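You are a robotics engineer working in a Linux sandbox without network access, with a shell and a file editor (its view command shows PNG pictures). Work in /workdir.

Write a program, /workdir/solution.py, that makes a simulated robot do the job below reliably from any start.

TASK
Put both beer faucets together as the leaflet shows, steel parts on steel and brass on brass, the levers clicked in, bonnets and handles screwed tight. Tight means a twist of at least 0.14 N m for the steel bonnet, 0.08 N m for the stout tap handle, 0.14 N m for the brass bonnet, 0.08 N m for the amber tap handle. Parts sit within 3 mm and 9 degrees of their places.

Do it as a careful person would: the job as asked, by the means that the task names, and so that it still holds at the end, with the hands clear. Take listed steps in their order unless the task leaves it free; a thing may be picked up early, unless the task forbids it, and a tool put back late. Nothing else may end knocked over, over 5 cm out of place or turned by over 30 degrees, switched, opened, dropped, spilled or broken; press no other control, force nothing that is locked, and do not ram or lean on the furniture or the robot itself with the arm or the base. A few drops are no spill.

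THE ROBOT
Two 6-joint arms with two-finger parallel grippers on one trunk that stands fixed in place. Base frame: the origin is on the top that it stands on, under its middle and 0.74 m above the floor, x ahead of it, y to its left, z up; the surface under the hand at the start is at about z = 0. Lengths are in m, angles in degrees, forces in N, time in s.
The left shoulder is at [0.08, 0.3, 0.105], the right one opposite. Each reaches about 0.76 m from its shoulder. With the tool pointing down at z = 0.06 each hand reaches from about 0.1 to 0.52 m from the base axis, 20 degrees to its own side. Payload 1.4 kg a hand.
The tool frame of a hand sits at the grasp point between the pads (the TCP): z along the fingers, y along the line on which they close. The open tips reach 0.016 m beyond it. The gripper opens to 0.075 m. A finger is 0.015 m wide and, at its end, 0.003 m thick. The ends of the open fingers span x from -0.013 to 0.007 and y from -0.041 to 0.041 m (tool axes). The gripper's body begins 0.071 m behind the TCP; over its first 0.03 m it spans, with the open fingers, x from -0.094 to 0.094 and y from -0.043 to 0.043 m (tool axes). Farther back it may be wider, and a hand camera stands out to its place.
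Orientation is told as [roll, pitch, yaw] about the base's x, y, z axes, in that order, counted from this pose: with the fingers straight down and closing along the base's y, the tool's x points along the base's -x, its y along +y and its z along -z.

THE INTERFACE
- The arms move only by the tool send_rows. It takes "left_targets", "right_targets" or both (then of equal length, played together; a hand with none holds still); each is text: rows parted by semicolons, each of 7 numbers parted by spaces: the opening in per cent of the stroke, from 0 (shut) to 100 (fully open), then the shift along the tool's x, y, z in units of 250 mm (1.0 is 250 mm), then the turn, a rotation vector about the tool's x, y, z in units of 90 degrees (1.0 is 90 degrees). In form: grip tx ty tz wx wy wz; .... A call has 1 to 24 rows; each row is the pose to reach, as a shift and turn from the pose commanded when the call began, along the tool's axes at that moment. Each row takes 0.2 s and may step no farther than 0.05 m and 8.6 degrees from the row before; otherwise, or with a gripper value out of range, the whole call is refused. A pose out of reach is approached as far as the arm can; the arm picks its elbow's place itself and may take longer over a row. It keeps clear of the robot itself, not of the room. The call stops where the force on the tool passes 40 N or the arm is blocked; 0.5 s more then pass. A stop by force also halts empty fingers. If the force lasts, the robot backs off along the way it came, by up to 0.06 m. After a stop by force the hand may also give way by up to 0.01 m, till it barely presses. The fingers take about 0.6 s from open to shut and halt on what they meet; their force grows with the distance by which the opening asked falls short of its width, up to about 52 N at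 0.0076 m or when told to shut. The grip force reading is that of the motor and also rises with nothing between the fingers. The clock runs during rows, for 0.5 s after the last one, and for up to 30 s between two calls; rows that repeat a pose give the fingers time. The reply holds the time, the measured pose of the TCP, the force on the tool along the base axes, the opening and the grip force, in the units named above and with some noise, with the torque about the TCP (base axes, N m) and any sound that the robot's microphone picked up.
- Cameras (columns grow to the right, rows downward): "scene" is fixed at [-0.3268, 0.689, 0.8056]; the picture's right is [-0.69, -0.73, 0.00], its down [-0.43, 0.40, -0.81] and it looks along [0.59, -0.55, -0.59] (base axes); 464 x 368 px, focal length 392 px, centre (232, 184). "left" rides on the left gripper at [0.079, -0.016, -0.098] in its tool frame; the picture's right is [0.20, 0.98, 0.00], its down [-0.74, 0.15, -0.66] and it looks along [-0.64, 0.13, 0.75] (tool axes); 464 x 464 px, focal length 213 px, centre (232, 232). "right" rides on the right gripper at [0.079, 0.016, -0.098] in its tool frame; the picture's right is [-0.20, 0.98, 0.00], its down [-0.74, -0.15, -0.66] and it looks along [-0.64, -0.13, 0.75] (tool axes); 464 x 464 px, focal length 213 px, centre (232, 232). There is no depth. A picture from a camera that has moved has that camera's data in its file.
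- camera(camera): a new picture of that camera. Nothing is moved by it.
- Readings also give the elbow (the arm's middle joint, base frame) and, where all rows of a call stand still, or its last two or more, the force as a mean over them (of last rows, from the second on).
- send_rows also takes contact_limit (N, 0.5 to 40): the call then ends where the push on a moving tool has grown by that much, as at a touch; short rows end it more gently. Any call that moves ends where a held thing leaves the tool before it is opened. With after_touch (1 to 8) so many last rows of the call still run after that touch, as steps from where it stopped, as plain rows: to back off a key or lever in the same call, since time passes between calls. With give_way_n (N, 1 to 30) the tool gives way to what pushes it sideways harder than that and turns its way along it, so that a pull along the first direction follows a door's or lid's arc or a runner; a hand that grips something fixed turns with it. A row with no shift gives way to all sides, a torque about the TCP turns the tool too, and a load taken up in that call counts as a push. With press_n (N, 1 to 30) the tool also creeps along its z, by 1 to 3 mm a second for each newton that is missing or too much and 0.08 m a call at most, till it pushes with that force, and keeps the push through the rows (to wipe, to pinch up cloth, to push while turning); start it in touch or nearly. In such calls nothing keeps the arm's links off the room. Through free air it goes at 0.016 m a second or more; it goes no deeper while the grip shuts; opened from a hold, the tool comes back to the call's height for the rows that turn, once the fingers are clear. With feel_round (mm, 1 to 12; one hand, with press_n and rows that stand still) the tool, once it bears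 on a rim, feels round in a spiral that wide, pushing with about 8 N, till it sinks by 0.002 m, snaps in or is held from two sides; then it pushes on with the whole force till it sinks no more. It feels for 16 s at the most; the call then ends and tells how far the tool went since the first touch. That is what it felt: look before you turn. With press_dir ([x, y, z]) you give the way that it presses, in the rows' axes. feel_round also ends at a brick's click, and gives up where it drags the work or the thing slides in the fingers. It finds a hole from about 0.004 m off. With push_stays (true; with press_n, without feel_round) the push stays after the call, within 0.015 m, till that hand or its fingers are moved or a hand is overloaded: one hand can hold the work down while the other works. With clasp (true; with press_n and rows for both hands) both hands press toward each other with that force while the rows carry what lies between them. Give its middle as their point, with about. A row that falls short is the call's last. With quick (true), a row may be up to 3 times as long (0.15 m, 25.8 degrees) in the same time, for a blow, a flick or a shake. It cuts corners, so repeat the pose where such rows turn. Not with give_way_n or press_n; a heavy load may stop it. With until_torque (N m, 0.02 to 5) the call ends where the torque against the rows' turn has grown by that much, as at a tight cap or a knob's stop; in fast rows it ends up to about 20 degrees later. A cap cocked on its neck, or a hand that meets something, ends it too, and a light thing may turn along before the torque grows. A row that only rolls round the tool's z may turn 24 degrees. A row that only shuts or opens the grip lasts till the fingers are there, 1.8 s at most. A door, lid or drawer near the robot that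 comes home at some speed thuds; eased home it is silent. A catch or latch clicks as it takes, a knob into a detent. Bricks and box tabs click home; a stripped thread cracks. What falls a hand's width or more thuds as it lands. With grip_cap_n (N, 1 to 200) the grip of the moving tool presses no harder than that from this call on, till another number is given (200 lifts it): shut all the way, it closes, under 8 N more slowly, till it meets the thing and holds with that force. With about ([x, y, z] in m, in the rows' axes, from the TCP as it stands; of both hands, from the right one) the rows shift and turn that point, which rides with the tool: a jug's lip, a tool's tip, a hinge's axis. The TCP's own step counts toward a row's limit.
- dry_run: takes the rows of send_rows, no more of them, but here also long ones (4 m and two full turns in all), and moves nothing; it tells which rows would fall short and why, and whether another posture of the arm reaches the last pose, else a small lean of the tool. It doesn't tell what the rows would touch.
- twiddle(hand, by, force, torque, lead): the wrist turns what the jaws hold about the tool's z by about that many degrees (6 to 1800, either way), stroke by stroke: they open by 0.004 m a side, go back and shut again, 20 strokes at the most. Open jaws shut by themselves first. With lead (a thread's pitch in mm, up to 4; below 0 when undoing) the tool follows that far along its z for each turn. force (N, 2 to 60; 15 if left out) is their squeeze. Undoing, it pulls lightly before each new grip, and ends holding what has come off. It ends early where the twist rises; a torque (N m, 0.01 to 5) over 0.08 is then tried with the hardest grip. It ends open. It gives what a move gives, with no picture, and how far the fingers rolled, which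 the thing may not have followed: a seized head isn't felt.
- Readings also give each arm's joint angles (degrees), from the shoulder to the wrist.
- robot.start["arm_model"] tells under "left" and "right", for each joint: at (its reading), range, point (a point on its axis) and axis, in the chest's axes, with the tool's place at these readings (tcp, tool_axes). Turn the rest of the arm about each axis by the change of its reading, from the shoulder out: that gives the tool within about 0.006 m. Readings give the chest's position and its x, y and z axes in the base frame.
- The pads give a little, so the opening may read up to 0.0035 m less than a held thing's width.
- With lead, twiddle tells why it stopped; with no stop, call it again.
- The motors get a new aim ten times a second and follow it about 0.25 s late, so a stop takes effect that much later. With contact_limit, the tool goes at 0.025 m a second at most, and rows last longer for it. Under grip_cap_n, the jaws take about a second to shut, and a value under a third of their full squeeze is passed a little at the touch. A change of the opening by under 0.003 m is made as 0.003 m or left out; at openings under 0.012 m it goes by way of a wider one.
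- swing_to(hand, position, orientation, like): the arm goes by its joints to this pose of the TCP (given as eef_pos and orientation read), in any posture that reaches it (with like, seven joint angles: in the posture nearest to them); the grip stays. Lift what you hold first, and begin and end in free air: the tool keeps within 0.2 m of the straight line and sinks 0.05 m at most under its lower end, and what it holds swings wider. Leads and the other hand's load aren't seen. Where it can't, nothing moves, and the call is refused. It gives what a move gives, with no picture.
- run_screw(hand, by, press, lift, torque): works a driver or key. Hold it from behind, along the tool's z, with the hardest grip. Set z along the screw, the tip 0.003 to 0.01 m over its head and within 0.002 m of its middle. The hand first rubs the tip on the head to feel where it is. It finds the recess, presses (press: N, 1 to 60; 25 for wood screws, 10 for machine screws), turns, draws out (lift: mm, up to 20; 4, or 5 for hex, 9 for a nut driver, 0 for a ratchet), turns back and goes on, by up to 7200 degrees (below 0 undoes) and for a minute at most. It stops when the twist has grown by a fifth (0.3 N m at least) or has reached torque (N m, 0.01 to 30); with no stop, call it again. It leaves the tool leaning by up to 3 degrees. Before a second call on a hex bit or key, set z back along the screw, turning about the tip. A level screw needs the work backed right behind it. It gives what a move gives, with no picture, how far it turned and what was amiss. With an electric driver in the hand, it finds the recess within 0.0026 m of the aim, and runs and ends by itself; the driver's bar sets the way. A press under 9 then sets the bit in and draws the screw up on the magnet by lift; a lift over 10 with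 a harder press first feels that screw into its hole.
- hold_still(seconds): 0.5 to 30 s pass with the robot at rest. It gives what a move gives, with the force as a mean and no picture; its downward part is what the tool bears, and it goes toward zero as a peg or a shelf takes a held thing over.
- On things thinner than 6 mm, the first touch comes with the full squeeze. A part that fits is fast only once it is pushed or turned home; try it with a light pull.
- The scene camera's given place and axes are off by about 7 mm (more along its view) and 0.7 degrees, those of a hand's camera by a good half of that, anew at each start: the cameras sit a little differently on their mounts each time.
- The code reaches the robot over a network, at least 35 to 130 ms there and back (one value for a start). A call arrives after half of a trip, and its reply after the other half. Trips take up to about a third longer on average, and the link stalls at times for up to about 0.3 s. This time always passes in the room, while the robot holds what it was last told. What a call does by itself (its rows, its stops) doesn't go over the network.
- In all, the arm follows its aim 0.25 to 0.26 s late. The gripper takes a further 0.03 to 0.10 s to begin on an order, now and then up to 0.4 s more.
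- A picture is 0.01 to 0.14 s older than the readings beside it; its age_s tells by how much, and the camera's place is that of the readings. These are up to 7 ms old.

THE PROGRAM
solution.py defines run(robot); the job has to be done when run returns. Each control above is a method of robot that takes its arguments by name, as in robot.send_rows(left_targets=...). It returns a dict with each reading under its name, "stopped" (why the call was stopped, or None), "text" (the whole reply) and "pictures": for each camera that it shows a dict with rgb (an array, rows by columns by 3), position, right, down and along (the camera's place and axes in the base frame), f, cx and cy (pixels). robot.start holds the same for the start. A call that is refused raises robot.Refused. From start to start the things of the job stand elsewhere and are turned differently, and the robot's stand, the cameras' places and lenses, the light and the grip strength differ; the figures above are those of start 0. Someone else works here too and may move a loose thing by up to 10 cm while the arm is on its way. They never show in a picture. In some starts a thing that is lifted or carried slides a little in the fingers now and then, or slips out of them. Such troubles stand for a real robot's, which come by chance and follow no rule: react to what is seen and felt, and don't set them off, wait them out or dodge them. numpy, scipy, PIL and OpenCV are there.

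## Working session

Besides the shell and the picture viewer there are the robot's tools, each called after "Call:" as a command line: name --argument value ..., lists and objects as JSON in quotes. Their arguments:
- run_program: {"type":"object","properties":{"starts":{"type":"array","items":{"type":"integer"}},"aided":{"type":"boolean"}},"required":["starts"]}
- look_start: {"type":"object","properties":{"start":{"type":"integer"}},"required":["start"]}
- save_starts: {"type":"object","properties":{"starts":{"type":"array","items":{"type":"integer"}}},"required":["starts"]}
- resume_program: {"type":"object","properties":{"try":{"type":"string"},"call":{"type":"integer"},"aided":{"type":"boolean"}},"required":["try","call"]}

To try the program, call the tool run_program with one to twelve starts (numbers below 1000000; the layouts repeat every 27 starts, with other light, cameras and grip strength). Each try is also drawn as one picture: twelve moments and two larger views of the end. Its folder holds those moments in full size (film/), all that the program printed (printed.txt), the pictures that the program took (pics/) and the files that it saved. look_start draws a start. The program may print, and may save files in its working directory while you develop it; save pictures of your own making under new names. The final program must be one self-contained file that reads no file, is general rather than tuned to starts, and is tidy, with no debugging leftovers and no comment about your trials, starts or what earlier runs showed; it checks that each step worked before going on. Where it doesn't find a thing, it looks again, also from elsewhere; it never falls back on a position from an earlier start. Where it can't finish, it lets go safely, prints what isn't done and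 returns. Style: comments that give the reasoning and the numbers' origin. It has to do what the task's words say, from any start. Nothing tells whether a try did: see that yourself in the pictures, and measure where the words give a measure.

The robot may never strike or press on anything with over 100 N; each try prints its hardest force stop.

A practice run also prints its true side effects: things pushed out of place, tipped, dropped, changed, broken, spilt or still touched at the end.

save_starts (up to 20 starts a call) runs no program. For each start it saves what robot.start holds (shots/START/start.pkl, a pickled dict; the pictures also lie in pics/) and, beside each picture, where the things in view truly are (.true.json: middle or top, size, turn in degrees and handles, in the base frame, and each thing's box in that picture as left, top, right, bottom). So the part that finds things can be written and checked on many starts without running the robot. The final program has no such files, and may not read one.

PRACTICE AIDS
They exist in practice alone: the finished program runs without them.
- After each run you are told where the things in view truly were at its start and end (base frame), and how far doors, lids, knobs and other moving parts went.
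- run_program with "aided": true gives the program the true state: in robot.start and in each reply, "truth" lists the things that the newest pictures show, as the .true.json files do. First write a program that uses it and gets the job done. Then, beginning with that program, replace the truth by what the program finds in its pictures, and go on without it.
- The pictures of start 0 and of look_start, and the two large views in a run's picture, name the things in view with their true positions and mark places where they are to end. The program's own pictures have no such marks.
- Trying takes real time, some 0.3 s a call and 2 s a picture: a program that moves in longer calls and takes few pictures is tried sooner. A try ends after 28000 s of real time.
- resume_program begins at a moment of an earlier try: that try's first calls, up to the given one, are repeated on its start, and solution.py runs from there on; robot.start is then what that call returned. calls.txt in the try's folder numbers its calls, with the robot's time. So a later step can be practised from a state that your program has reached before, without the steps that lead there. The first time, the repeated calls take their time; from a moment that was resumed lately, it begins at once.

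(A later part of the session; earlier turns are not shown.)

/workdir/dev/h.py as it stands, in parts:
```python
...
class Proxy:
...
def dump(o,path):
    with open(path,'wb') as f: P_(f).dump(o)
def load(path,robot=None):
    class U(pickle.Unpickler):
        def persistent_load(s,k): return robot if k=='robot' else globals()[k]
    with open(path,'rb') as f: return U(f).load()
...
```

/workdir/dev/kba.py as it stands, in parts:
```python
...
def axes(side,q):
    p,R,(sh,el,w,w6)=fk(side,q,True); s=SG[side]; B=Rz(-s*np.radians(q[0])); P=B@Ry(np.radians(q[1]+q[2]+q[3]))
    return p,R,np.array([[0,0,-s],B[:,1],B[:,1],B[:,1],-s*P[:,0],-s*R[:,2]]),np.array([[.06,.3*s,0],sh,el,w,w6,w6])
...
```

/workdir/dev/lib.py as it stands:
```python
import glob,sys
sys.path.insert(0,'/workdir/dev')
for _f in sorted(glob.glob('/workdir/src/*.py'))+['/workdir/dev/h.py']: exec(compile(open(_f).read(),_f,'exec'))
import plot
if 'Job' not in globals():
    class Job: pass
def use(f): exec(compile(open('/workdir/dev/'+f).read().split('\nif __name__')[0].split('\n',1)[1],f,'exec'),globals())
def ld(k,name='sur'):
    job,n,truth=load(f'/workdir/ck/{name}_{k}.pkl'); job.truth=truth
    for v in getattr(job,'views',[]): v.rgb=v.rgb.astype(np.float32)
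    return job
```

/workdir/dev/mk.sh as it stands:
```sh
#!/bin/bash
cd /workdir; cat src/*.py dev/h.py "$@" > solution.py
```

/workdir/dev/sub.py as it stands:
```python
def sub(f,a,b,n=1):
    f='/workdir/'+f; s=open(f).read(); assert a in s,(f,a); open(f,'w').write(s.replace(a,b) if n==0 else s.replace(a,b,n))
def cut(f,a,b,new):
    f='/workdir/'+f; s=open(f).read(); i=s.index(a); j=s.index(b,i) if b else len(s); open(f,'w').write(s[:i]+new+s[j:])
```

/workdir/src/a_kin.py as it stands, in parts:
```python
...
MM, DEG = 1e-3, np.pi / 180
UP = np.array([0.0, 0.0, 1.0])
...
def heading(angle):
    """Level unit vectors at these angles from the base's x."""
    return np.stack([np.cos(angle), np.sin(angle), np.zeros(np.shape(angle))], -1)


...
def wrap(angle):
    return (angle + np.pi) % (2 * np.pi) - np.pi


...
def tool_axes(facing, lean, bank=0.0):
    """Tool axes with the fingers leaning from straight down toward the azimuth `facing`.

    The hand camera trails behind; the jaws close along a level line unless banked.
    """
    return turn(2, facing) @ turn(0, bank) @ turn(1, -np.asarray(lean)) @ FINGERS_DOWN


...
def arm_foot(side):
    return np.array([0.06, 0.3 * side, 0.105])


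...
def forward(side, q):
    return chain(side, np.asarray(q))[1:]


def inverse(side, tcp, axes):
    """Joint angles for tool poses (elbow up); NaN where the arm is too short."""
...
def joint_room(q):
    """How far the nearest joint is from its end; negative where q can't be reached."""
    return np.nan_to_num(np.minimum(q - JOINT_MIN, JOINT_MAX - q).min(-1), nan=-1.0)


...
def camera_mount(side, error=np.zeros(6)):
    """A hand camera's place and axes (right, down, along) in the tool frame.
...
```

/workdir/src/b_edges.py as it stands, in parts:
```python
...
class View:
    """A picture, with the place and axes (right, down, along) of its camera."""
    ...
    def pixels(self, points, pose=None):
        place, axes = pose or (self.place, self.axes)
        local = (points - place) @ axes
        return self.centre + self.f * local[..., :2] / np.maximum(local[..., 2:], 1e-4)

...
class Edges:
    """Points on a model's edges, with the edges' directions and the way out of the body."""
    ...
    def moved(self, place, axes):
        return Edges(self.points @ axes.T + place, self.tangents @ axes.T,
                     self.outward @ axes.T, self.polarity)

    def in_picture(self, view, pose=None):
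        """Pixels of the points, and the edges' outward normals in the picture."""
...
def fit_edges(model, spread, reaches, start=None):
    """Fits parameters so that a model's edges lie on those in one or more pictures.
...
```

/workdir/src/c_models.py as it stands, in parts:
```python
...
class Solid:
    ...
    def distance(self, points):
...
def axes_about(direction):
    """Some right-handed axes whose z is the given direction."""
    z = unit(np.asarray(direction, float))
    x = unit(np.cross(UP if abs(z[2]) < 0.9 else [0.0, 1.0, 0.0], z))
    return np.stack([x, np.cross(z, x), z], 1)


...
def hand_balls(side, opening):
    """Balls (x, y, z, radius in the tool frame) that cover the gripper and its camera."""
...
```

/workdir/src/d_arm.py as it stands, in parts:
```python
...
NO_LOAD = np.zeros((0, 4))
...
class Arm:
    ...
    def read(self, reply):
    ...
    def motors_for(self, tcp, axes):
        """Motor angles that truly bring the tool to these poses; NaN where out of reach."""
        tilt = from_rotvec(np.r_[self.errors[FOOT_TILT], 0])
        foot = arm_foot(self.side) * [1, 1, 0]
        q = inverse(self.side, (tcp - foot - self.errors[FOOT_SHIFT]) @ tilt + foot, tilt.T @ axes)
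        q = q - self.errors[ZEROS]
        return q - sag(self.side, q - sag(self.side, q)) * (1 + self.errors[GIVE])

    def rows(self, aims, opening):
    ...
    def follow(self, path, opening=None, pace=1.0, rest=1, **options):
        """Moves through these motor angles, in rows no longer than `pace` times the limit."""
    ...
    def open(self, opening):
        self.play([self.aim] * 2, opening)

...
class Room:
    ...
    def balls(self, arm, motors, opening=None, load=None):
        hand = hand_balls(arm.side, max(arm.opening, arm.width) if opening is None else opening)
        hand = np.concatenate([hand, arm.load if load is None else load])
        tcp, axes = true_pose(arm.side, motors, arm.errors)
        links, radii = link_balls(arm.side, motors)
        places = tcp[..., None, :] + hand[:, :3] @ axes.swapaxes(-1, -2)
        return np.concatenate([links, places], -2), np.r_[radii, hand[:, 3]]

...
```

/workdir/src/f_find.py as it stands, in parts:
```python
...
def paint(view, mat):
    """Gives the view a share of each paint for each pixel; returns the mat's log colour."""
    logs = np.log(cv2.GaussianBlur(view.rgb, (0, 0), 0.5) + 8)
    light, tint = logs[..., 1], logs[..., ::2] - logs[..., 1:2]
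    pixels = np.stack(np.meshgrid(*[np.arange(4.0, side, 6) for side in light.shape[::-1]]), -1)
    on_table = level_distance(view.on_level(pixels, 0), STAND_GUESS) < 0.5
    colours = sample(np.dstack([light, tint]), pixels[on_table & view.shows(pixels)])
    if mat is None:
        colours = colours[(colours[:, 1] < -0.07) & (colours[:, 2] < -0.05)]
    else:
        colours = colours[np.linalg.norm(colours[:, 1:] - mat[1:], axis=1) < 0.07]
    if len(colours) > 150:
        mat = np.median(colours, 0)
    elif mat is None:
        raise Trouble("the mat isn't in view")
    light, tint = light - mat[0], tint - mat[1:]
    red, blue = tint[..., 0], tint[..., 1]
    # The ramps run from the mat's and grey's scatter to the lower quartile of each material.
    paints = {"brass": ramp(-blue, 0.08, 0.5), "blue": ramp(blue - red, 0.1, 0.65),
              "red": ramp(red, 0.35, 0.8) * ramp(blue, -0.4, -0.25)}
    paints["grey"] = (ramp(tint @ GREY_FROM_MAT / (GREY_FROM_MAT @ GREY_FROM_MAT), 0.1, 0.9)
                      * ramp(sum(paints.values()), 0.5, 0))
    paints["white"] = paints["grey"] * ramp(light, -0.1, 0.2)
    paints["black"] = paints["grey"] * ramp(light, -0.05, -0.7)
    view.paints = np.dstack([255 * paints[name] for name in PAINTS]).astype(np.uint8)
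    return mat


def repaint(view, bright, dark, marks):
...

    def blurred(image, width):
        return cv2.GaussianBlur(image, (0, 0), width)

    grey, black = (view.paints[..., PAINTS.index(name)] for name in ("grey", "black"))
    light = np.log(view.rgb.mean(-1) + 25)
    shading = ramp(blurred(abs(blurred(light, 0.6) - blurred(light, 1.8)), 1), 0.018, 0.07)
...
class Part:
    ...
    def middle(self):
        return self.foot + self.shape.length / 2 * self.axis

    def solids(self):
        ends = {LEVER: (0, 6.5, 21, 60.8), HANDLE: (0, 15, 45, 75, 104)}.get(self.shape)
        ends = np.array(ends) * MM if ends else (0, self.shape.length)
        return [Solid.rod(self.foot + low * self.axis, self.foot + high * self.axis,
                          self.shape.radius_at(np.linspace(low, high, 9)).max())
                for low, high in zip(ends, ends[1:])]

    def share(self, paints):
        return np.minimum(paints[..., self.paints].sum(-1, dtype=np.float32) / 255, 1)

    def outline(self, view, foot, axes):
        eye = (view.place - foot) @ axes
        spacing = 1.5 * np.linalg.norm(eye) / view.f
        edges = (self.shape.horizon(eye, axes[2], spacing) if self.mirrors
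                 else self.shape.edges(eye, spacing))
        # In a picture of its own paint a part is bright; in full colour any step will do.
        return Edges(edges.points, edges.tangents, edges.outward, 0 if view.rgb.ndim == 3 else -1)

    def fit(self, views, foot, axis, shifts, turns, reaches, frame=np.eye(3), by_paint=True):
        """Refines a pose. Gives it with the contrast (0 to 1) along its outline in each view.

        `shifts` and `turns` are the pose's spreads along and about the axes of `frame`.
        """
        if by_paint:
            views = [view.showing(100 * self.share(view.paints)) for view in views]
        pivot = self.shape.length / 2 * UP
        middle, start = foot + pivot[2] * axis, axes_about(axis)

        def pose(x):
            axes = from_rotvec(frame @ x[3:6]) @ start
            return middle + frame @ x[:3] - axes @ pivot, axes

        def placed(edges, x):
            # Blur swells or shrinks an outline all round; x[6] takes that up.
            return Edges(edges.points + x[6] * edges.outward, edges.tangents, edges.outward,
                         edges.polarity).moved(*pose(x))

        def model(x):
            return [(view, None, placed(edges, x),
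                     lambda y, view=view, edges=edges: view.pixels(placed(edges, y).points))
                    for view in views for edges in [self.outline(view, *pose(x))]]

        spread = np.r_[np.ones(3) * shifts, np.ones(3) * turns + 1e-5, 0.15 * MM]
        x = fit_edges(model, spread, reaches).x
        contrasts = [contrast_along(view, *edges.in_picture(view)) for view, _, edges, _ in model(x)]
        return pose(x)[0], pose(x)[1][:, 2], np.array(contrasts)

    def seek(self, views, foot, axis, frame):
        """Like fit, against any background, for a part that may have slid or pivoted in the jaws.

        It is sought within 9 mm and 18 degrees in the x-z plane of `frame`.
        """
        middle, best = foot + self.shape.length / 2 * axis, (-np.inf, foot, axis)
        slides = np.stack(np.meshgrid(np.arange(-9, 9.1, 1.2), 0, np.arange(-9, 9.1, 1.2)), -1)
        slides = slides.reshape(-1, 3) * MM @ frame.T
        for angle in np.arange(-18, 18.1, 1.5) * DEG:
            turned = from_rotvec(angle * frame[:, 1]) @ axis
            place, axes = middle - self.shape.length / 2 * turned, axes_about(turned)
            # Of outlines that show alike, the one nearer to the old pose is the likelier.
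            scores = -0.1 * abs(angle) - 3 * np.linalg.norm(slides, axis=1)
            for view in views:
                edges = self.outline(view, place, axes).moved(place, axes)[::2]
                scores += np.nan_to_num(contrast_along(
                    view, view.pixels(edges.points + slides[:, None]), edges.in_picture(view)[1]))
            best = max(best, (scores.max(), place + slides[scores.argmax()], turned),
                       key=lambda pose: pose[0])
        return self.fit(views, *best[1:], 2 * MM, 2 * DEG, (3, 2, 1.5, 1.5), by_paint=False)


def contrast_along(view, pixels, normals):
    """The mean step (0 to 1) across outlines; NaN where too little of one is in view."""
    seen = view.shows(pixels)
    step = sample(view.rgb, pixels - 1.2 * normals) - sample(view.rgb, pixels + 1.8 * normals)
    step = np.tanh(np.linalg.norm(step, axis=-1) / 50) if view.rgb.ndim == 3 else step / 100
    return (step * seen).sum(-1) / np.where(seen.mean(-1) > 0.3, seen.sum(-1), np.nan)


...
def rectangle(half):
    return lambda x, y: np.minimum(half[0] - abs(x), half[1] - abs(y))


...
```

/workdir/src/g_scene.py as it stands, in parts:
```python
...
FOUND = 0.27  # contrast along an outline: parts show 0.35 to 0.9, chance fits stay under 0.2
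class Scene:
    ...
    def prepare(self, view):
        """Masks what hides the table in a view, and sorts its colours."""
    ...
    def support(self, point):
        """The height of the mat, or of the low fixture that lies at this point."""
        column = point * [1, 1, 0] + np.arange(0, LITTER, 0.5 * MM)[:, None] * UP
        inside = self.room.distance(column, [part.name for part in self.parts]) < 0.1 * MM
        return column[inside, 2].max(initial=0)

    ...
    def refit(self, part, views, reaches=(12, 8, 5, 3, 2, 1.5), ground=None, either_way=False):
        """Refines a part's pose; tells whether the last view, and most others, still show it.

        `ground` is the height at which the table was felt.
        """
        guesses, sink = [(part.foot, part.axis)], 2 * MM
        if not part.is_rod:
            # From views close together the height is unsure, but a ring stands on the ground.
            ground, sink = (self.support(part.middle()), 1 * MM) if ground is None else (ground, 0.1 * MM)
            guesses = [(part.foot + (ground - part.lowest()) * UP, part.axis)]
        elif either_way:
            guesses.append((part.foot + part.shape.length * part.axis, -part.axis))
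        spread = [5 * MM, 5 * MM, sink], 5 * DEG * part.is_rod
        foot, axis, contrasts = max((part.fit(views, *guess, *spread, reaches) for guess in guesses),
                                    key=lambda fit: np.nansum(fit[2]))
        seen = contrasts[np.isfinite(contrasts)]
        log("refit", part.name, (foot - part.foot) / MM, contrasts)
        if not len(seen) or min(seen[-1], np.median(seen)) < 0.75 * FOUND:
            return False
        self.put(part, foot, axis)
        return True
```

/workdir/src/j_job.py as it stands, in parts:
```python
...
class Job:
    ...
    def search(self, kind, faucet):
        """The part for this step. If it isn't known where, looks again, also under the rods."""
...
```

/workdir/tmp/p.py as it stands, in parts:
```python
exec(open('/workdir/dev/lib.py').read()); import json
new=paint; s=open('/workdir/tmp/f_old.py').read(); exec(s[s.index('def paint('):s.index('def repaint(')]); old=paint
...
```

```bash
cd /workdir; cat > tmp/e.py <<'EOF'
import sys; sys.path.insert(0,'/workdir/dev')
from sub import *
sub('src/f_find.py','cv2.GaussianBlur(view.rgb, (0, 0), 0.5)','blurred(view.rgb, 0.5)')
sub('src/f_find.py','''

    def blurred(image, width):
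        return cv2.GaussianBlur(image, (0, 0), width)
''','\n')
EOF
python3 tmp/e.py; sed -n 38,60p src/f_find.py; ls runs/058_start4/pics | sed -n '95,125p' | tr '\n' ' '; cat runs/058_start4/pics/247_left.json; sed -n 240,256p runs/058_start4/calls.txt | cut -c1-150; ls runs/058_start4 | head -80 | tr '\n' ' '
```

```text
    paints["white"] = paints["grey"] * ramp(light, -0.1, 0.2)
    paints["black"] = paints["grey"] * ramp(light, -0.05, -0.7)
    view.paints = np.dstack([255 * paints[name] for name in PAINTS]).astype(np.uint8)
    return mat


def repaint(view, bright, dark, marks):
    """Tells grey parts from the colourless fixtures that they lie on, given as solids.

    On a dark one a part is what isn't black. On a bright one it is what has fine shading,
    away from the fixture's own edges and marks.
    """
    def covered(solids, margin):
        return view.silhouette([solid.hull(margin) for solid in solids])

    grey, black = (view.paints[..., PAINTS.index(name)] for name in ("grey", "black"))
    light = np.log(view.rgb.mean(-1) + 25)
    shading = ramp(blurred(abs(blurred(light, 0.6) - blurred(light, 1.8)), 1), 0.018, 0.07)
    tops = [Solid(slab.middle + slab.half * UP, slab.half * [1, 1, 0], slab.axes) for slab in bright]
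    plain = cv2.erode(covered(tops, 0), disc(4)) > cv2.dilate(covered(dark + marks, 0.5 * MM), disc(4))
    on_bright = cv2.dilate(covered(bright, 0.5 * MM), disc(1)) > 0
    on_dark = np.where(on_bright, cv2.erode(covered(dark, 0), disc(2)), covered(dark, 5 * MM)) > 0
    grey[:] = np.where(on_dark, grey - np.minimum(2.0 * black, grey),
113_left.json 113_left.png 116_left.json 116_left.png 120_left.json 120_left.png 1234_right.json 1234_right.png 1240_left.json 1240_left.png 1243_left.json 1243_left.png 1248_left.json 1248_left.png 125_left.json 125_left.png 1261_left.json 1261_left.png 1266_left.json 1266_left.png 128_left.json 128_left.png 132_left.json 132_left.png 1376_right.json 1376_right.png 137_left.json 137_left.png 1382_left.json 1382_left.png 1385_left.json {"position": [0.1972, 0.1518, 0.157], "right": [-0.9663, 0.1689, 0.194], "down": [0.2569, 0.6626, 0.7036], "along": [-0.0097, 0.7297, -0.6837], "f": 212.9, "cx": 232.0, "cy": 232.0, "age_s": 0.039}240 382.3 s send_rows
241 382.4 s dry_run
242 382.5 s camera
243 384.4 s send_rows
244 386.8 s send_rows
245 387.8 s send_rows
246 390.0 s send_rows
247 391.6 s send_rows
248 393.0 s send_rows
249 395.2 s send_rows
250 395.3 s camera
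251 395.5 s dry_run
252 395.6 s dry_run
253 399.2 s send_rows
254 399.4 s dry_run
255 399.4 s camera
256 401.1 s send_rows
0250_hold.pkl 0250_hold.png 0255_over.pkl 0255_over.png 0271_done.png 0690_hold.pkl 0690_hold.png 0741_hold.pkl 0741_hold.png 0746_over.pkl 0746_over.png 0756_done.png 0775_hold.pkl 0775_hold.png 0780_over.pkl 0780_over.png 0814_done.png 0876_hold.pkl 0876_hold.png 0904_hold.pkl 0904_hold.png 0909_over.pkl 0909_over.png 0942_done.png 0961_hold.pkl 0961_hold.png 0966_over.pkl 0966_over.png 0975_done.png 1002_hold.pkl 1002_hold.png 1007_over.pkl 1007_over.png 1019_done.png 1042_hold.pkl 1042_hold.png 1047_over.pkl 1047_over.png 1169_done.png 1196_hold.pkl 1196_hold.png 1201_over.pkl 1201_over.png 1308_done.png 1330_hold.pkl 1330_hold.png 1335_over.pkl 1335_over.png 1342_done.png calls.txt ck0.pkl ck1.pkl ck2.pkl ck3.pkl ck4.pkl ck5.pkl ck6.pkl ck7.pkl ck8.pkl ck9.pkl film film.png log.txt mis1360.pkl mis1377.pkl mis1395.pkl mis1435.pkl mis1452.pkl mis1485.pkl mis211.pkl mis279.pkl mis483.pkl mis830.pkl pics printed.txt solution.py 
```

```bash
cd /workdir; cat >> dev/lib.py <<'EOF'
import json
def viewof(job,path,width=0.075):
    sc=job.scene; d=json.load(open(path[:-4]+'.json')); d['rgb']=cv2.imread(path)[...,::-1]; v=View(d); side=1 if 'left' in os.path.basename(path) else -1
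    p,a=camera_mount(side); ax=v.axes@a.T; v.motors=inverse(side,v.place-ax@p,ax); v.side=side; v.trail=np.zeros(6); v.opening=width
    v.postures={s:(v.motors if s==side else o.motors,width) for s,o in sc.arms.items()}
    return sc.prepare(v)
def panel(v,part,name,half=30,z=6):
    c=v.pixels(part.middle()); M=np.array([[z,0,z*(half-c[0])],[0,z,z*(half-c[1])]]); out=[]
    for im in (v.rgb[...,::-1],np.dstack([255*part.share(v.paints)*(1-0.5*v.blocked)]*3)):
        im=cv2.warpAffine(im.astype(np.float32),M,(2*half*z,)*2,flags=cv2.INTER_CUBIC).clip(0,255).astype(np.uint8).copy(); axes=axes_about(part.axis); e=part.outline(v,part.foot,axes).moved(part.foot,axes)
        for a in v.pixels(e.points)@M[:,:2].T+M[:,2]: cv2.circle(im,tuple((a*16).astype(int)),14,(0,0,255),-1,cv2.LINE_AA,4)
        out.append(im)
    return np.vstack(out)
EOF
cat > tmp/a.py <<'EOF'
exec(open('/workdir/dev/lib.py').read())
job,n,truth=load('runs/058_start4/mis211.pkl'); part=next(p for p in job.scene.parts if p.name=='second seat')
import re
P=sorted(glob.glob('runs/058_start4/pics/*_left.png'),key=lambda p:int(os.path.basename(p).split('_')[0])); print([os.path.basename(p) for p in P if 190<int(os.path.basename(p).split('_')[0])<270])
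vs=[viewof(job,f'runs/058_start4/pics/{k}_left.png') for k in (int(a) for a in sys.argv[1:])]
print(part.foot); A=[panel(v,part,'') for v in vs]
f,a,c=part.fit(vs,part.foot*[1,1,0],UP,[5*MM,5*MM,1*MM],0,(12,8,5,3,2,1.5)); print(f,c); part.foot=f
cv2.imwrite('tmp/m.png',np.hstack(A+[panel(v,part,'') for v in vs]))
EOF
python3 tmp/a.py 247 250
```

```text
['244_left.png', '247_left.png', '250_left.png', '253_left.png', '256_left.png', '259_left.png', '263_left.png', '266_left.png']
[0.19 0.2  0.  ]
[0.19 0.2  0.  ] [0.42 0.46]
```

```bash
cd /workdir; grep camera runs/058_start4/calls.txt | sed -n '50,75p' | awk '{printf "%s ",$1}'; echo; ls runs/058_start4/pics/*.png | xargs -n1 basename | sort -n | sed -n '50,80p' | tr '\n' ' '; grep -c camera runs/058_start4/calls.txt; ls runs/058_start4/pics/*.png | wc -l; head -8 runs/058_start4/calls.txt;  ls runs/058_start4/pics/*.png | xargs -n1 basename | sort -n | head -12 | tr '\n' ' '
```

```text
171 175 178 182 186 190 193 197 200 203 208 211 214 217 220 223 226 229 234 237 242 250 255 271 276 279 
192_right.png 196_right.png 199_right.png 202_right.png 207_right.png 210_right.png 215_right.png 219_right.png 224_right.png 227_right.png 232_right.png 235_right.png 238_right.png 244_left.png 247_left.png 250_left.png 253_left.png 256_left.png 259_left.png 263_left.png 266_left.png 271_right.png 274_right.png 280_right.png 288_right.png 293_right.png 311_right.png 316_left.png 319_left.png 322_left.png 325_left.png 290
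293
1 1.2 s send_rows
2 2.5 s send_rows
3 2.7 s dry_run
4 4.7 s send_rows
5 4.8 s camera
6 5.3 s dry_run
7 6.7 s send_rows
8 6.8 s camera
000_left.png 000_right.png 000_scene.png 005_left.png 009_left.png 012_left.png 017_left.png 020_left.png 026_left.png 030_left.png 033_left.png 037_left.png 
```

```bash
cd /workdir; python3 tmp/a.py 244 247; cat >> dev/lib.py <<'EOF'
def pic(run,call):
    """path of the picture taken at this call number of calls.txt"""
    C=[int(l.split()[0]) for l in open(f'{run}/calls.txt') if 'camera' in l]
    P=[p for p in sorted(glob.glob(f'{run}/pics/*.png'),key=lambda p:int(os.path.basename(p).split('_')[0])) if not os.path.basename(p).startswith('000')]
    return P[len(P)-len(C)+C.index(call)]
EOF
```

```text
['244_left.png', '247_left.png', '250_left.png', '253_left.png', '256_left.png', '259_left.png', '263_left.png', '266_left.png']
[0.19 0.2  0.  ]
[0.19 0.19 0.  ] [0.59 0.2 ]
```

View /workdir/tmp/m.png

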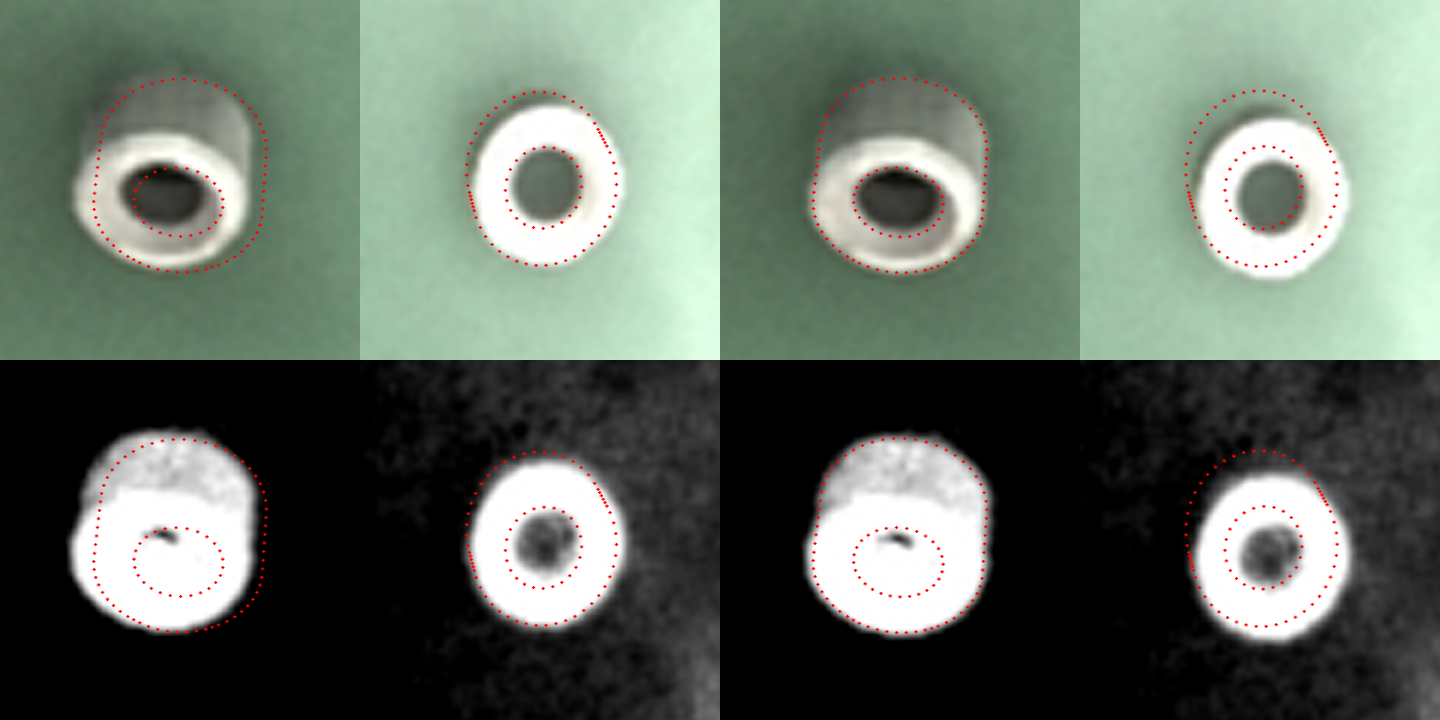

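```bash
cd /workdir; cat > tmp/e.py <<'EOF'
import sys; sys.path.insert(0,'/workdir/dev')
from sub import *
F='src/f_find.py'
sub(F,'''    def fit(self, views, foot, axis, shifts, turns, reaches, frame=np.eye(3), by_paint=True):''','''    def fit(self, views, foot, axis, shifts, turns, reaches, frame=np.eye(3), by_paint=True,
            slack=()):''')
sub(F,'''about the axes of `frame`.
        """
        if by_paint''','''about the axes of `frame`;
        `slack` is the spread of each camera's own place.
        """
        if by_paint''')
cut(F,'        def placed(edges, x):','    def seek','''        def placed(edges, x, k):
            place, axes = pose(x)
            if len(slack):
                place = place + views[k].axes[:, :2] @ x[7 + 2 * k:9 + 2 * k]
            # Blur swells or shrinks an outline all round; x[6] takes that up.
            return Edges(edges.points + x[6] * edges.outward, edges.tangents, edges.outward,
                         edges.polarity).moved(place, axes)

        def model(x):
            return [(view, None, placed(edges, x, k),
                     lambda y, k=k, edges=edges: views[k].pixels(placed(edges, y, k).points))
                    for k, view in enumerate(views) for edges in [self.outline(view, *pose(x))]]

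        spread = np.r_[np.ones(3) * shifts, np.ones(3) * turns + 1e-5, 0.15 * MM, np.repeat(slack, 2)]
        x = fit_edges(model, spread, reaches).x
        contrasts = [contrast_along(view, *edges.in_picture(view)) for view, _, edges, _ in model(x)]
        return pose(x)[0], pose(x)[1][:, 2], np.array(contrasts)

''')
G='src/g_scene.py'
sub(G,'''        foot, axis, contrasts = max((part.fit(views, *guess, *spread, reaches) for guess in guesses),
                                    key=lambda fit: np.nansum(fit[2]))
''','''        # The arm's model errs by about 1 mm between postures; the last view's is the one to work in.
        slack = np.r_[[1 * MM] * (len(views) - 1), 0.4 * MM]
        foot, axis, contrasts = max((part.fit(views, *guess, *spread, reaches, slack=slack)
                                     for guess in guesses), key=lambda fit: np.nansum(fit[2]))
''')
sub(G,'(self.support(part.middle()), 1 * MM) if','(self.support(part.middle()), 1.2 * MM) if')
EOF
python3 tmp/e.py; cat > tmp/a.py <<'EOF'
exec(open('/workdir/dev/lib.py').read())
for run,n,calls,name in (('058_start4',211,(208,211),'second seat'),('058_start4',279,(276,279),'second seat')):
    job,n,truth=load(f'runs/{run}/mis{n}.pkl'); part=next(p for p in job.scene.parts if p.name==name)
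    vs=[viewof(job,pic('runs/'+run,c)) for c in calls]; print(part.foot/MM); job.scene.refit(part,vs); print(part.foot/MM)
EOF
python3 tmp/a.py; grep -B3 -A3 MISHAP runs/058_start2/log.txt | head -30; head -c 2500 runs/057_start3/log.txt
```

```text
[188.44 196.19   2.27]
refit second seat [-0.33 -0.06 -0.34] [0.6  0.43]
[188.11 196.13   1.92]
[344.07 434.06   0.33]
refit second seat [-3.6  -1.18  3.74] [0.24 0.26]
[340.47 432.88   4.07]
===== 1 seat brass call 235 t 405.5
second seat right lean 22 merit 0.94 
refit second seat [ 0.34  0.77 -2.16] [0.5  0.15]
MISHAP 242 the second seat isn't where it was seen | inspect < take < fetch < place 
refit amber handle [ 0.96 -0.78  3.93] [0.83 0.75 0.84 0.74]
find second seat 0.27 [ 212.25 -207.77    0.81] [-0. -0.  1.]
robot [-5.2   1.71  0.  ] -0.24857015205958838
right 284
6.8 l-22 b-10 f-22 [ 23  -7 145  65  80  44] right hand would fall short: row 3 (row 3: the arm would meet the robot's body; short by 0.015 m and 0.0 degrees; no clear posture reaches the last pose from here)
5.5 l30 b-20 f-38 [ 75  -7 141  76 109 111] right hand would fall short: row 2, 3 (row 2: the arm would meet the robot's body; short by 0.01 m and 0.0 degrees; no clear posture reaches the last pose from here)
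5.5 l30 b20 f142 [  38  -10  143   74   64 -106] right hand would fall short: row 3 (row 3: the arm would meet the robot's body; short by 0.017 m and 0.0 degrees; no clear posture reaches the last pose from here)
5.5 l22 b-20 f-45 [ 63 -11 142  74 103 106] right hand would fall short: row 2, 3 (row 2: the arm would meet the robot's body; short by 0.006 m and 0.0 degrees; no clear posture reaches the last pose from here)
5.5 l22 b-20 f-22 [ 73 -13 143  72 109  94] right hand would fall short: row 2, 3 (row 2: the arm would meet the robot's body; short by 0.008 m and 0.0 degrees; no clear posture reaches the last pose from here)
5.5 l38 b-20 f-22 [ 91  -6 142  77 116 113] right hand would fall short: row 2, 3 (row 2: the arm would meet the robot's body; short by 0.015 m and 0.0 degrees; no clear posture reaches the last pose from here)
5.4 l12 b20 f105 [ 44 -19 146  65  68 -63] right hand would fall short: row 3 (row 3: the arm would meet the robot's body; short by 0.017 m and 0.0 degrees; no clear posture reaches the last pose from here)
5.4 l12 b-20 f-22 [ 61 -14 144  69 103  83] right hand would fall short: row 2, 3 (row 2: the arm would meet the robot's body; short by 0.003 m and 0.0 degrees; no clear posture reaches the last pose from here)
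5.4 l12 b20 f150 [ 62 -14 144  70  76 -89] right hand would fall short: row 2, 3 (row 2: the arm would meet the robot's body; short by 0.007 m and 0.0 degrees; no clear posture reaches the last pose from here)
5.4 l-22 b20 f112 [ 75   5 136  68  87 -43] right hand would fall short: row 2, 3 (row 2: the arm would meet the robot's body; short by 0.003 m and 0.0 degrees; no clear posture reaches the last pose from here)
5.4 l-22 b20 f135 [ 88   2 139  68  92 -52] right hand would fall short: row 2, 3 (row 2: the arm would meet the robot's body; short by 0.019 m and 0.0 degrees; no clear posture reaches the last pose from here)
5.4 l-28 b20 f98 [ 69  11 133  70  86 -36] right hand would fall short: row 3 (row 3: the arm would meet the robot's body; short by 0.021 m and 0.0 degrees; no clear posture r
```

```bash
cd /workdir; cat > tmp/e.py <<'EOF'
import sys; sys.path.insert(0,'/workdir/dev')
from sub import *
G='src/g_scene.py'
sub(G,'if not len(seen) or min(seen[-1], np.median(seen)) < 0.75 * FOUND:','if not len(seen) or np.median(seen) < FOUND or seen[-1] < 0.6 * FOUND:')
EOF
python3 tmp/e.py; cat > dev/x5.py <<'EOF'
def run(robot):
    r=Proxy(robot); arm=Arm(r,-1); rng=np.random.default_rng(1); out=[]
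    arm.follow([arm.motors_for(np.array([0.32,-0.3,0.1]),tool_axes(0,10*DEG))])
    while len(out)<600:
        phi=rng.uniform(-100,110)*DEG; facing=phi+rng.uniform(-np.pi,np.pi); lean=rng.uniform(-28,38)*DEG; bank=rng.choice([0,rng.uniform(-24,24)])*DEG
        z=rng.choice([0.012,0.012,0.02,0.03,0.06]); axes=tool_axes(facing,lean,bank)
        P=arm_foot(-1)*[1,1,0]+np.linspace(0.26,0.05,22)[:,None]*heading(phi)+z*UP
        q=inverse(-1,P,np.array([axes]*22)); ok=joint_room(q)>1*DEG
        if not ok[0]: continue
        n=np.argmin(np.r_[ok,False])
        if n<8: continue
        aims=np.r_[np.linspace(arm.aim,q[0],9)[1:],q[1:n][::-1][::2][::-1]]
        op=rng.choice([0.028,0.028,0.044])
        try: txt=r.dry_run(**arm.rows(aims,op))['text']
        except r.Refused as e: continue
        out.append((aims,op,txt,phi,facing,lean,bank,z))
    pickle.dump(out,open('dry.pkl','wb')); print(out[0][2])
EOF
dev/mk.sh dev/x5.py
```

```text
(no output)
```

Call:
run_program --starts '[0]' --aided true

```text
start 0: the program ran to its end; ended at 78 s after 601 calls; force stops 0; side effects: none; picture: runs/059_start0/film.png
truly, at the start (base frame, m): bearing cup middle [0.45, 0.145, 0.006], turned -171.0 degrees; lever seat middle [0.326, -0.376, 0.005], turned -149.0 degrees; steel lever middle [0.339, -0.099, 0.009], turned -74.0 degrees; steel bonnet middle [0.179, -0.209, 0.009], turned 149.0 degrees; stout tap handle middle [0.168, 0.202, 0.012], turned -19.0 degrees; brass lever middle [0.295, 0.218, 0.007], turned -65.0 degrees; brass bonnet middle [0.394, 0.18, 0.009], turned -73.0 degrees; amber tap handle middle [0.402, -0.305, 0.011], turned -30.0 degrees; drying board middle [0.36, 0.305, 0.014], turned -90.0 degrees; drying board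 middle [0.338, -0.228, 0.014], turned -76.0 degrees; faucet parts card middle [0.581, -0.264, 0.142], turned -99.0 degrees; leaflet middle [0.597, 0.41, 0.133], turned -77.0 degrees
truly, at the end (base frame, m): bearing cup middle [0.45, 0.145, 0.006], turned -171.0 degrees; lever seat middle [0.326, -0.376, 0.005], turned -149.0 degrees; brass collar middle [0.434, -0.065, 0.007], turned 50.0 degrees; steel lever middle [0.339, -0.099, 0.009], turned -74.0 degrees; steel bonnet middle [0.179, -0.209, 0.009], turned 149.0 degrees; stout tap handle middle [0.168, 0.202, 0.012], turned -19.0 degrees; brass lever middle [0.295, 0.218, 0.007], turned -65.0 degrees; brass bonnet middle [0.394, 0.18, 0.009], turned -73.0 degrees; amber tap handle middle [0.402, -0.305, 0.011], turned -30.0 degrees; drying board middle [0.36, 0.305, 0.014], turned -90.0 degrees; drying board middle [0.338, -0.228, 0.014], turned -76.0 degrees; leaflet middle [0.597, 0.41, 0.133], turned -77.0 degrees; faucet parts card middle [0.581, -0.264, 0.142], turned -99.0 degrees
right hand would fall short: row 15, 16, 17, 18, 19 (row 15: the arm would meet the robot's body; short by 0.015 m and 0.0 degrees; no clear posture reaches the last pose from here)
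```

```bash
cd /workdir; cat > tmp/a.py <<'EOF'
exec(open('/workdir/dev/lib.py').read())
D=pickle.load(open('runs/059_start0/dry.pkl','rb'))
class R: start=pickle.load(open('shots/0/start.pkl','rb'))
arms={s:Arm(R,s) for s in(1,-1)}; arm=arms[-1]; room=Room(arms)
from collections import Counter
print(Counter(re.search(r'\(row \d+: ([^;]*)',d[2]).group(1) if 'short' in d[2] else d[2] for d in D))
good=[];bound=[]
for aims,op,txt,*rest in D:
    m=re.search(r'short: row (\d+).*?short by ([\d.]+) m',txt)
    if not m: good+=[(q,op) for q in aims[7:]]; continue
    k=int(m.group(1))-1
    if k<8 or 'meet' not in txt: continue
    good+=[(q,op) for q in aims[7:k]]
    L=np.linalg.norm(forward(-1,aims[k])[0]-forward(-1,aims[k-1])[0]); s=min(float(m.group(2))/L,1)
    bound.append((aims[k]+s*(aims[k-1]-aims[k]),op,rest))
pickle.dump((good,bound),open('tmp/gb.pkl','wb')); print(len(good),len(bound))
rows=[]
for q,op,rest in bound:
    P,Rr=room.balls(arm,q,op,NO_LOAD)
    own=np.linalg.norm(P[8:,None]-P[None,:4],axis=-1)-Rr[8:,None]-Rr[:4]; i,j=np.unravel_index(own.argmin(),own.shape)
    c=[(own.min(),'up%d'%j,i+8)]+[((s.distance(P[4:])-Rr[4:]).min(),'s%d'%n,4+(s.distance(P[4:])-Rr[4:]).argmin()) for n,s in enumerate(room.solids['robot'])]
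    rows.append(min(c)+(q,))
for key in sorted({(r[1],r[2]) for r in rows}):
    g=np.array([r[0] for r in rows if r[1:3]==key])/MM; print(key,len(g),np.percentile(g,[0,25,50,75,100]).round())
print(np.c_[np.arange(len(Rr))[11:],hand_balls(-1,0.028)/MM][[*range(0,20,3),*range(40,54)]])
EOF
python3 tmp/a.py
```

```text
Counter({"the arm would meet the robot's body": 592, 'every row is in reach': 8})
3568 520
('s0', np.int64(56)) 1 [16. 16. 16. 16. 16.]
('s0', np.int64(68)) 1 [33. 33. 33. 33. 33.]
('s1', np.int64(33)) 1 [39. 39. 39. 39. 39.]
('s1', np.int64(63)) 1 [-12. -12. -12. -12. -12.]
('s1', np.int64(68)) 3 [21. 24. 28. 33. 37.]
('s3', np.int64(10)) 5 [ 0. 20. 23. 25. 28.]
('s3', np.int64(68)) 1 [39. 39. 39. 39. 39.]
('s4', np.int64(11)) 14 [ 3. 13. 21. 28. 45.]
('s4', np.int64(12)) 1 [21. 21. 21. 21. 21.]
('s4', np.int64(13)) 2 [22. 27. 32. 37. 42.]
('s4', np.int64(14)) 6 [10. 22. 26. 34. 46.]
('s4', np.int64(15)) 5 [ 1. 26. 26. 34. 42.]
('s4', np.int64(16)) 1 [30. 30. 30. 30. 30.]
('s4', np.int64(17)) 4 [28. 30. 33. 38. 44.]
('s4', np.int64(18)) 5 [20. 26. 31. 39. 42.]
('s4', np.int64(19)) 2 [36. 39. 41. 43. 46.]
('s4', np.int64(20)) 7 [26. 29. 34. 36. 38.]
('s4', np.int64(21)) 1 [33. 33. 33. 33. 33.]
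('s4', np.int64(22)) 1 [29. 29. 29. 29. 29.]
('s4', np.int64(23)) 1 [23. 23. 23. 23. 23.]
('s4', np.int64(26)) 1 [34. 34. 34. 34. 34.]
('s4', np.int64(28)) 1 [38. 38. 38. 38. 38.]
('s4', np.int64(29)) 4 [27. 35. 40. 43. 44.]
('s4', np.int64(33)) 3 [29. 35. 41. 42. 43.]
('s4', np.int64(34)) 11 [-2. 12. 20. 22. 34.]
('s4', np.int64(37)) 5 [20. 29. 30. 31. 34.]
('s4', np.int64(38)) 2 [20. 22. 23. 25. 27.]
('s4', np.int64(40)) 2 [39. 40. 41. 42. 42.]
('s4', np.int64(41)) 4 [31. 36. 41. 45. 47.]
('s4', np.int64(42)) 1 [29. 29. 29. 29. 29.]
('s4', np.int64(43)) 2 [27. 30. 34. 37. 41.]
('s4', np.int64(44)) 2 [47. 47. 48. 48. 48.]
('s4', np.int64(47)) 1 [39. 39. 39. 39. 39.]
('s4', np.int64(49)) 1 [44. 44. 44. 44. 44.]
('s4', np.int64(52)) 3 [31. 35. 39. 42. 45.]
('s4', np.int64(56)) 3 [35. 38. 40. 42. 43.]
('s4', np.int64(68)) 5 [18. 24. 33. 33. 34.]
('s6', np.int64(9)) 13 [-22.  -7.  15.  26.  38.]
('s6', np.int64(15)) 4 [11. 11. 12. 21. 46.]
('s6', np.int64(27)) 1 [21. 21. 21. 21. 21.]
('s6', np.int64(28)) 1 [23. 23. 23. 23. 23.]
('s6', np.int64(30)) 8 [ 6. 15. 18. 19. 30.]
('s6', np.int64(40)) 1 [40. 40. 40. 40. 40.]
('s6', np.int64(50)) 1 [20. 20. 20. 20. 20.]
('s6', np.int64(53)) 2 [19. 20. 21. 23. 24.]
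('s6', np.int64(54)) 1 [16. 16. 16. 16. 16.]
('s6', np.int64(56)) 2 [22. 24. 26. 29. 31.]
('s6', np.int64(57)) 74 [-8.  6. 15. 20. 46.]
('s6', np.int64(59)) 38 [-7. 10. 14. 23. 45.]
('s6', np.int64(60)) 15 [-0. 14. 17. 19. 35.]
('s6', np.int64(62)) 8 [11. 16. 17. 20. 22.]
('s6', np.int64(63)) 14 [-7.  8. 14. 22. 46.]
('s6', np.int64(65)) 15 [ 0. 11. 16. 25. 42.]
('s6', np.int64(68)) 178 [-23. -10.  -7.  -2.  36.]
('s6', np.int64(70)) 1 [17. 17. 17. 17. 17.]
('up0', np.int64(68)) 29 [-22. -14.  -5.   1.  29.]
[[ 11.    4.3 -15.5  13.3   1.7]
 [ 14.   -6.  -15.5  13.3   1.7]
 [ 17.  -10.5 -16.    8.    2.2]
 [ 20.  -16.  -16.5   1.    3. ]
 [ 23.  -24.  -17.5  -9.    4. ]
 [ 26.  -38.  -20.  -22.    6.5]
 [ 29.  -55.  -23.  -37.   10. ]
 [ 51.  -28.   23.  -37.   10. ]
 [ 52.  -55.   23.  -37.   10. ]
 [ 53.   -6.   27.  -57.   14. ]
 [ 54.  -32.   27.  -57.   14. ]
 [ 55.  -58.   27.  -57.   14. ]
 [ 56.  -82.   27.  -57.   14. ]
 [ 57.  -10.  -34.  -84.   20. ]
 [ 58.  -10.    0.  -84.   20. ]
 [ 59.  -10.   34.  -84.   20. ]
 [ 60.  -44.  -34.  -84.   20. ]
 [ 61.  -44.    0.  -84.   20. ]
 [ 62.  -44.   34.  -84.   20. ]
 [ 63.  -78.  -34.  -84.   20. ]
 [ 64.  -78.    0.  -84.   20. ]]
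```

```bash
cd /workdir; cat > tmp/a.py <<'EOF'
exec(open('/workdir/dev/lib.py').read())
D=pickle.load(open('runs/059_start0/dry.pkl','rb'))
Q=[];Y=[];O=[]
for aims,op,txt,phi,*rest in D:
    if abs(phi-10*DEG)>75*DEG: continue
    m=re.search(r'short: row ([\d, ]+)',txt); bad=[int(k)-1 for k in m.group(1).replace(',',' ').split()] if m else []
    if bad and bad[0]<8: continue
    last=bad[0]+1 if bad else len(aims)
    for k in range(7,last): Q.append(aims[k]);Y.append(k in bad);O.append(op)
Q=np.array(Q);Y=np.array(Y);print(len(Y),Y.sum())
T,A=forward(-1,Q); foot=arm_foot(-1)*[1,1,0]
from scipy.optimize import minimize
def gap(p):
    B=p[4:].reshape(-1,4); P=T[:,None]+B[:,:3]@A.swapaxes(-1,-2)*MM-foot; P=P/MM-[p[0],p[1],0]
    z=np.clip(P[...,2],min(p[2],p[3]),max(p[2],p[3])); d=np.sqrt(P[...,0]**2+P[...,1]**2+(P[...,2]-z)**2)-B[:,3]
    return d.min(1)
def loss(p): g=gap(p)/4*np.where(Y,1,-1); return np.logaddexp(0,g).sum()+1e-4*(p[:2]**2).sum()
rng=np.random.default_rng(0)
for n in(1,2,3,4):
    best=None
    for t in range(6):
        p=np.r_[0,0,rng.uniform(0,60),rng.uniform(80,160),np.c_[rng.normal(0,40,(n,2)),rng.uniform(-150,0,n),np.full(n,100)].ravel()]
        r=minimize(loss,p,method='BFGS',options=dict(maxiter=150))
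        if best is None or r.fun<best.fun: best=r
    g=gap(best.x); print(n,round(best.fun),'false free',(g[Y]>0).sum(),'false bad',(g[~Y]<0).sum(),best.x[:4].round(),best.x[4:].reshape(-1,4).round().tolist())
EOF
python3 tmp/a.py
```

```text
3339 417
1 1030 false free 134 false bad 133 [-77.  -4.  50.  73.] [[-13.0, 4.0, -85.0, 207.0]]
2 581 false free 116 false bad 100 [-44.   2.  12. 289.] [[104.0, 26.0, -134.0, 93.0], [-33.0, 1.0, -56.0, 175.0]]
3 565 false free 108 false bad 97 [-42.   2.  35. 350.] [[105.0, 25.0, -133.0, 91.0], [2.0, -58.0, -49.0, 112.0], [-35.0, 3.0, -59.0, 172.0]]
4 539 false free 105 false bad 93 [-40.   2.  12. 259.] [[-72.0, 2.0, -65.0, 164.0], [109.0, 26.0, -135.0, 87.0], [-14.0, -34.0, -46.0, 137.0], [-7.0, 23.0, -65.0, 145.0]]
```

```bash
cd /workdir; cat > tmp/a.py <<'EOF'
exec(open('/workdir/dev/lib.py').read())
good,bound=pickle.load(open('tmp/gb.pkl','rb'))
Q=np.array([b[0] for b in bound]); T,A=forward(-1,Q); G=np.array([g[0] for g in good]); TG,AG=forward(-1,G)
ims=[]
for pt in([0,0,0],[-44,0,-84],[-44,0,-166]):
    im=np.full((800,500,3),255,np.uint8); px=lambda p:(int(100+p[0]*1200),int(100-p[1]*1200))
    for p in TG+AG@np.array(pt)*MM: cv2.circle(im,px(p),1,(0,200,0),-1)
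    for p,b in zip(T+A@np.array(pt)*MM,bound): cv2.circle(im,px(p),2,(255,0,0) if abs(wrap(b[2][1]-b[2][0]))<0.8 else (0,0,255),-1)
    cv2.circle(im,px(arm_foot(-1)),47,(0,0,0)); cv2.circle(im,px([0,0]),60,(0,0,0)); cv2.rectangle(im,px([.025,-.2]),px([.095,-.4]),(0,0,0)); ims.append(im)
cv2.imwrite('tmp/m.png',np.hstack(ims))
EOF
python3 tmp/a.py
```

```text
(no output)
```

View /workdir/tmp/m.png

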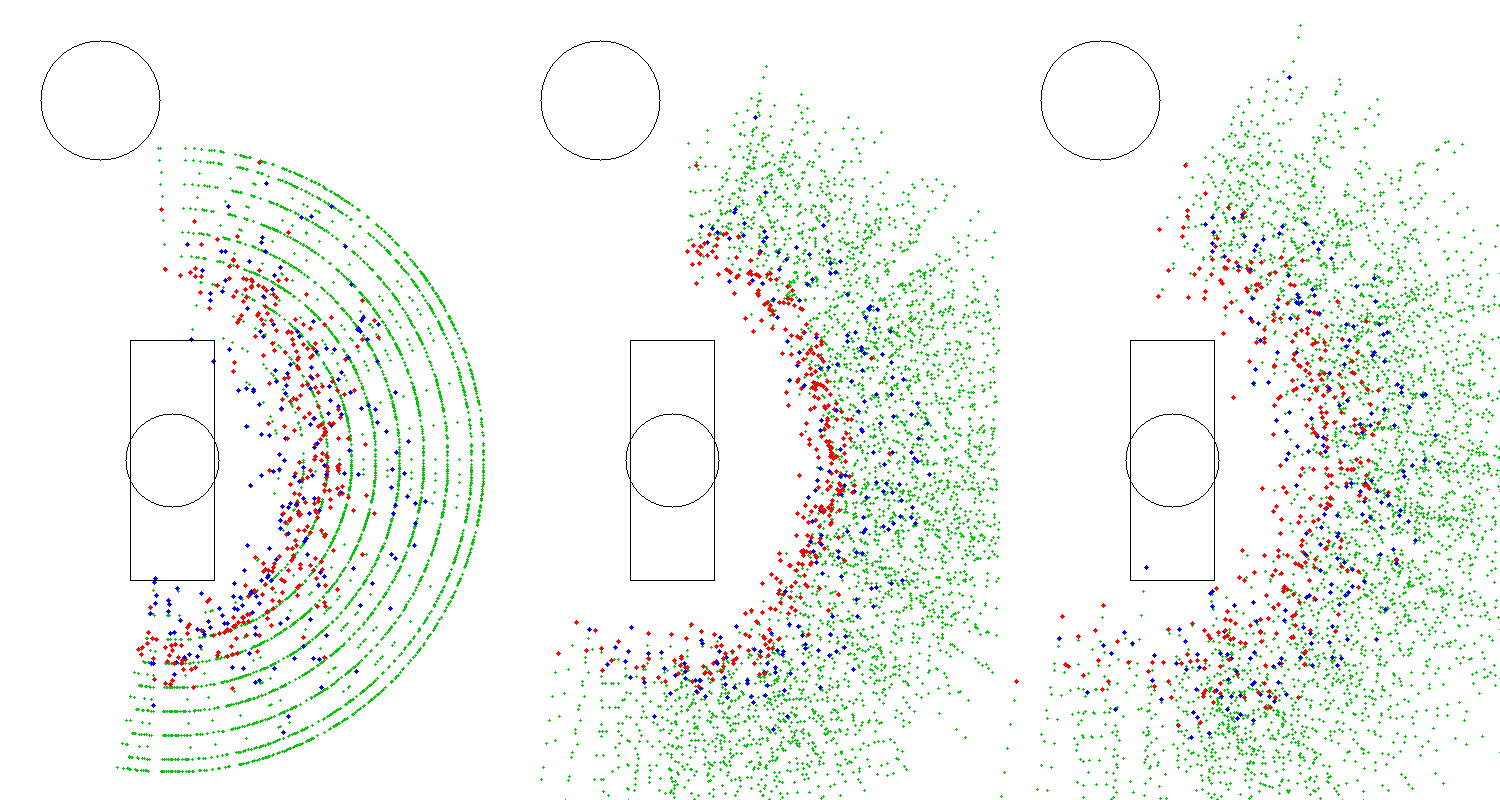

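```bash
cd /workdir; cat > tmp/a.py <<'EOF'
exec(open('/workdir/dev/lib.py').read())
good,bound=pickle.load(open('tmp/gb.pkl','rb'))
Q=np.array([b[0] for b in bound]); T,A=forward(-1,Q); foot=arm_foot(-1)*[1,1,0]
keep=np.linalg.norm(T[:,:2],axis=1)>0.15; Q,T,A=Q[keep],T[keep],A[keep]
def gaps(p,T=T,A=A):
    B=p[5:].reshape(-1,4); P=(T[:,None]+B[:,:3]@A.swapaxes(-1,-2)*MM-foot)/MM
    d1=np.sqrt((P[...,0]-p[0])**2+np.maximum(abs(P[...,1])-p[1],0)**2+(P[...,2]-p[2])**2)
    d2=np.sqrt(P[...,0]**2+P[...,1]**2+np.maximum(P[...,2]-p[3],0)**2)-p[4]
    return np.concatenate([d1-B[:,3],d2-B[:,3]],1)
rng=np.random.default_rng(0)
for n in(1,2,3,4):
    best=None
    for t in range(25):
        p=np.r_[0,rng.uniform(30,90),rng.uniform(0,50),rng.uniform(80,160),0,np.c_[rng.normal(-20,50,n),rng.normal(0,15,n),rng.uniform(-150,0,n),np.full(n,120)].ravel()]
        r=least_squares(lambda p:np.r_[gaps(p).min(1),0.02*p[0]],p,loss='soft_l1',f_scale=2,max_nfev=60)
        if best is None or r.cost<best.cost: best=r
    g=gaps(best.x); print(n,round(best.cost),np.percentile(g.min(1),[1,10,50,90,99]).round(1),best.x[:5].round(),best.x[5:].reshape(-1,4).round().tolist(),np.bincount(g.argmin(1)))
EOF
python3 tmp/a.py
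```

```text
1 4140 [-3.9 -3.7  0.  14.4 14.9] [       6.      193.    55788. -1016034.   960316.] [[-0.0, -1.0, 3.0, 55731.0]] [101 413]
2 4140 [-3.9 -3.7  0.  14.4 14.9] [       6.      169.    56362. -1399074.  1342782.] [[-0.0, -1.0, 3.0, 56305.0], [-8.0, -2.0, -61.0, 49.0]] [101   0 413]
3 3963 [-17.9  -9.4   0.1   8.1  15.7] [  6.  71.  42. 132.  24.] [[-2.0, -38.0, -7.0, 53.0], [92.0, 19.0, -110.0, 51.0], [-36.0, 1.0, -62.0, 108.0]] [ 47  22 164  21 130 130]
4 3497 [-15.9  -8.2   0.2   7.1  15.1] [  4.  71.  50. 135.  26.] [[92.0, 19.0, -113.0, 48.0], [-59.0, 1.0, -69.0, 103.0], [-12.0, -35.0, -38.0, 69.0], [-10.0, 37.0, -38.0, 67.0]] [ 23  35 103  66 131  33  80  43]
```

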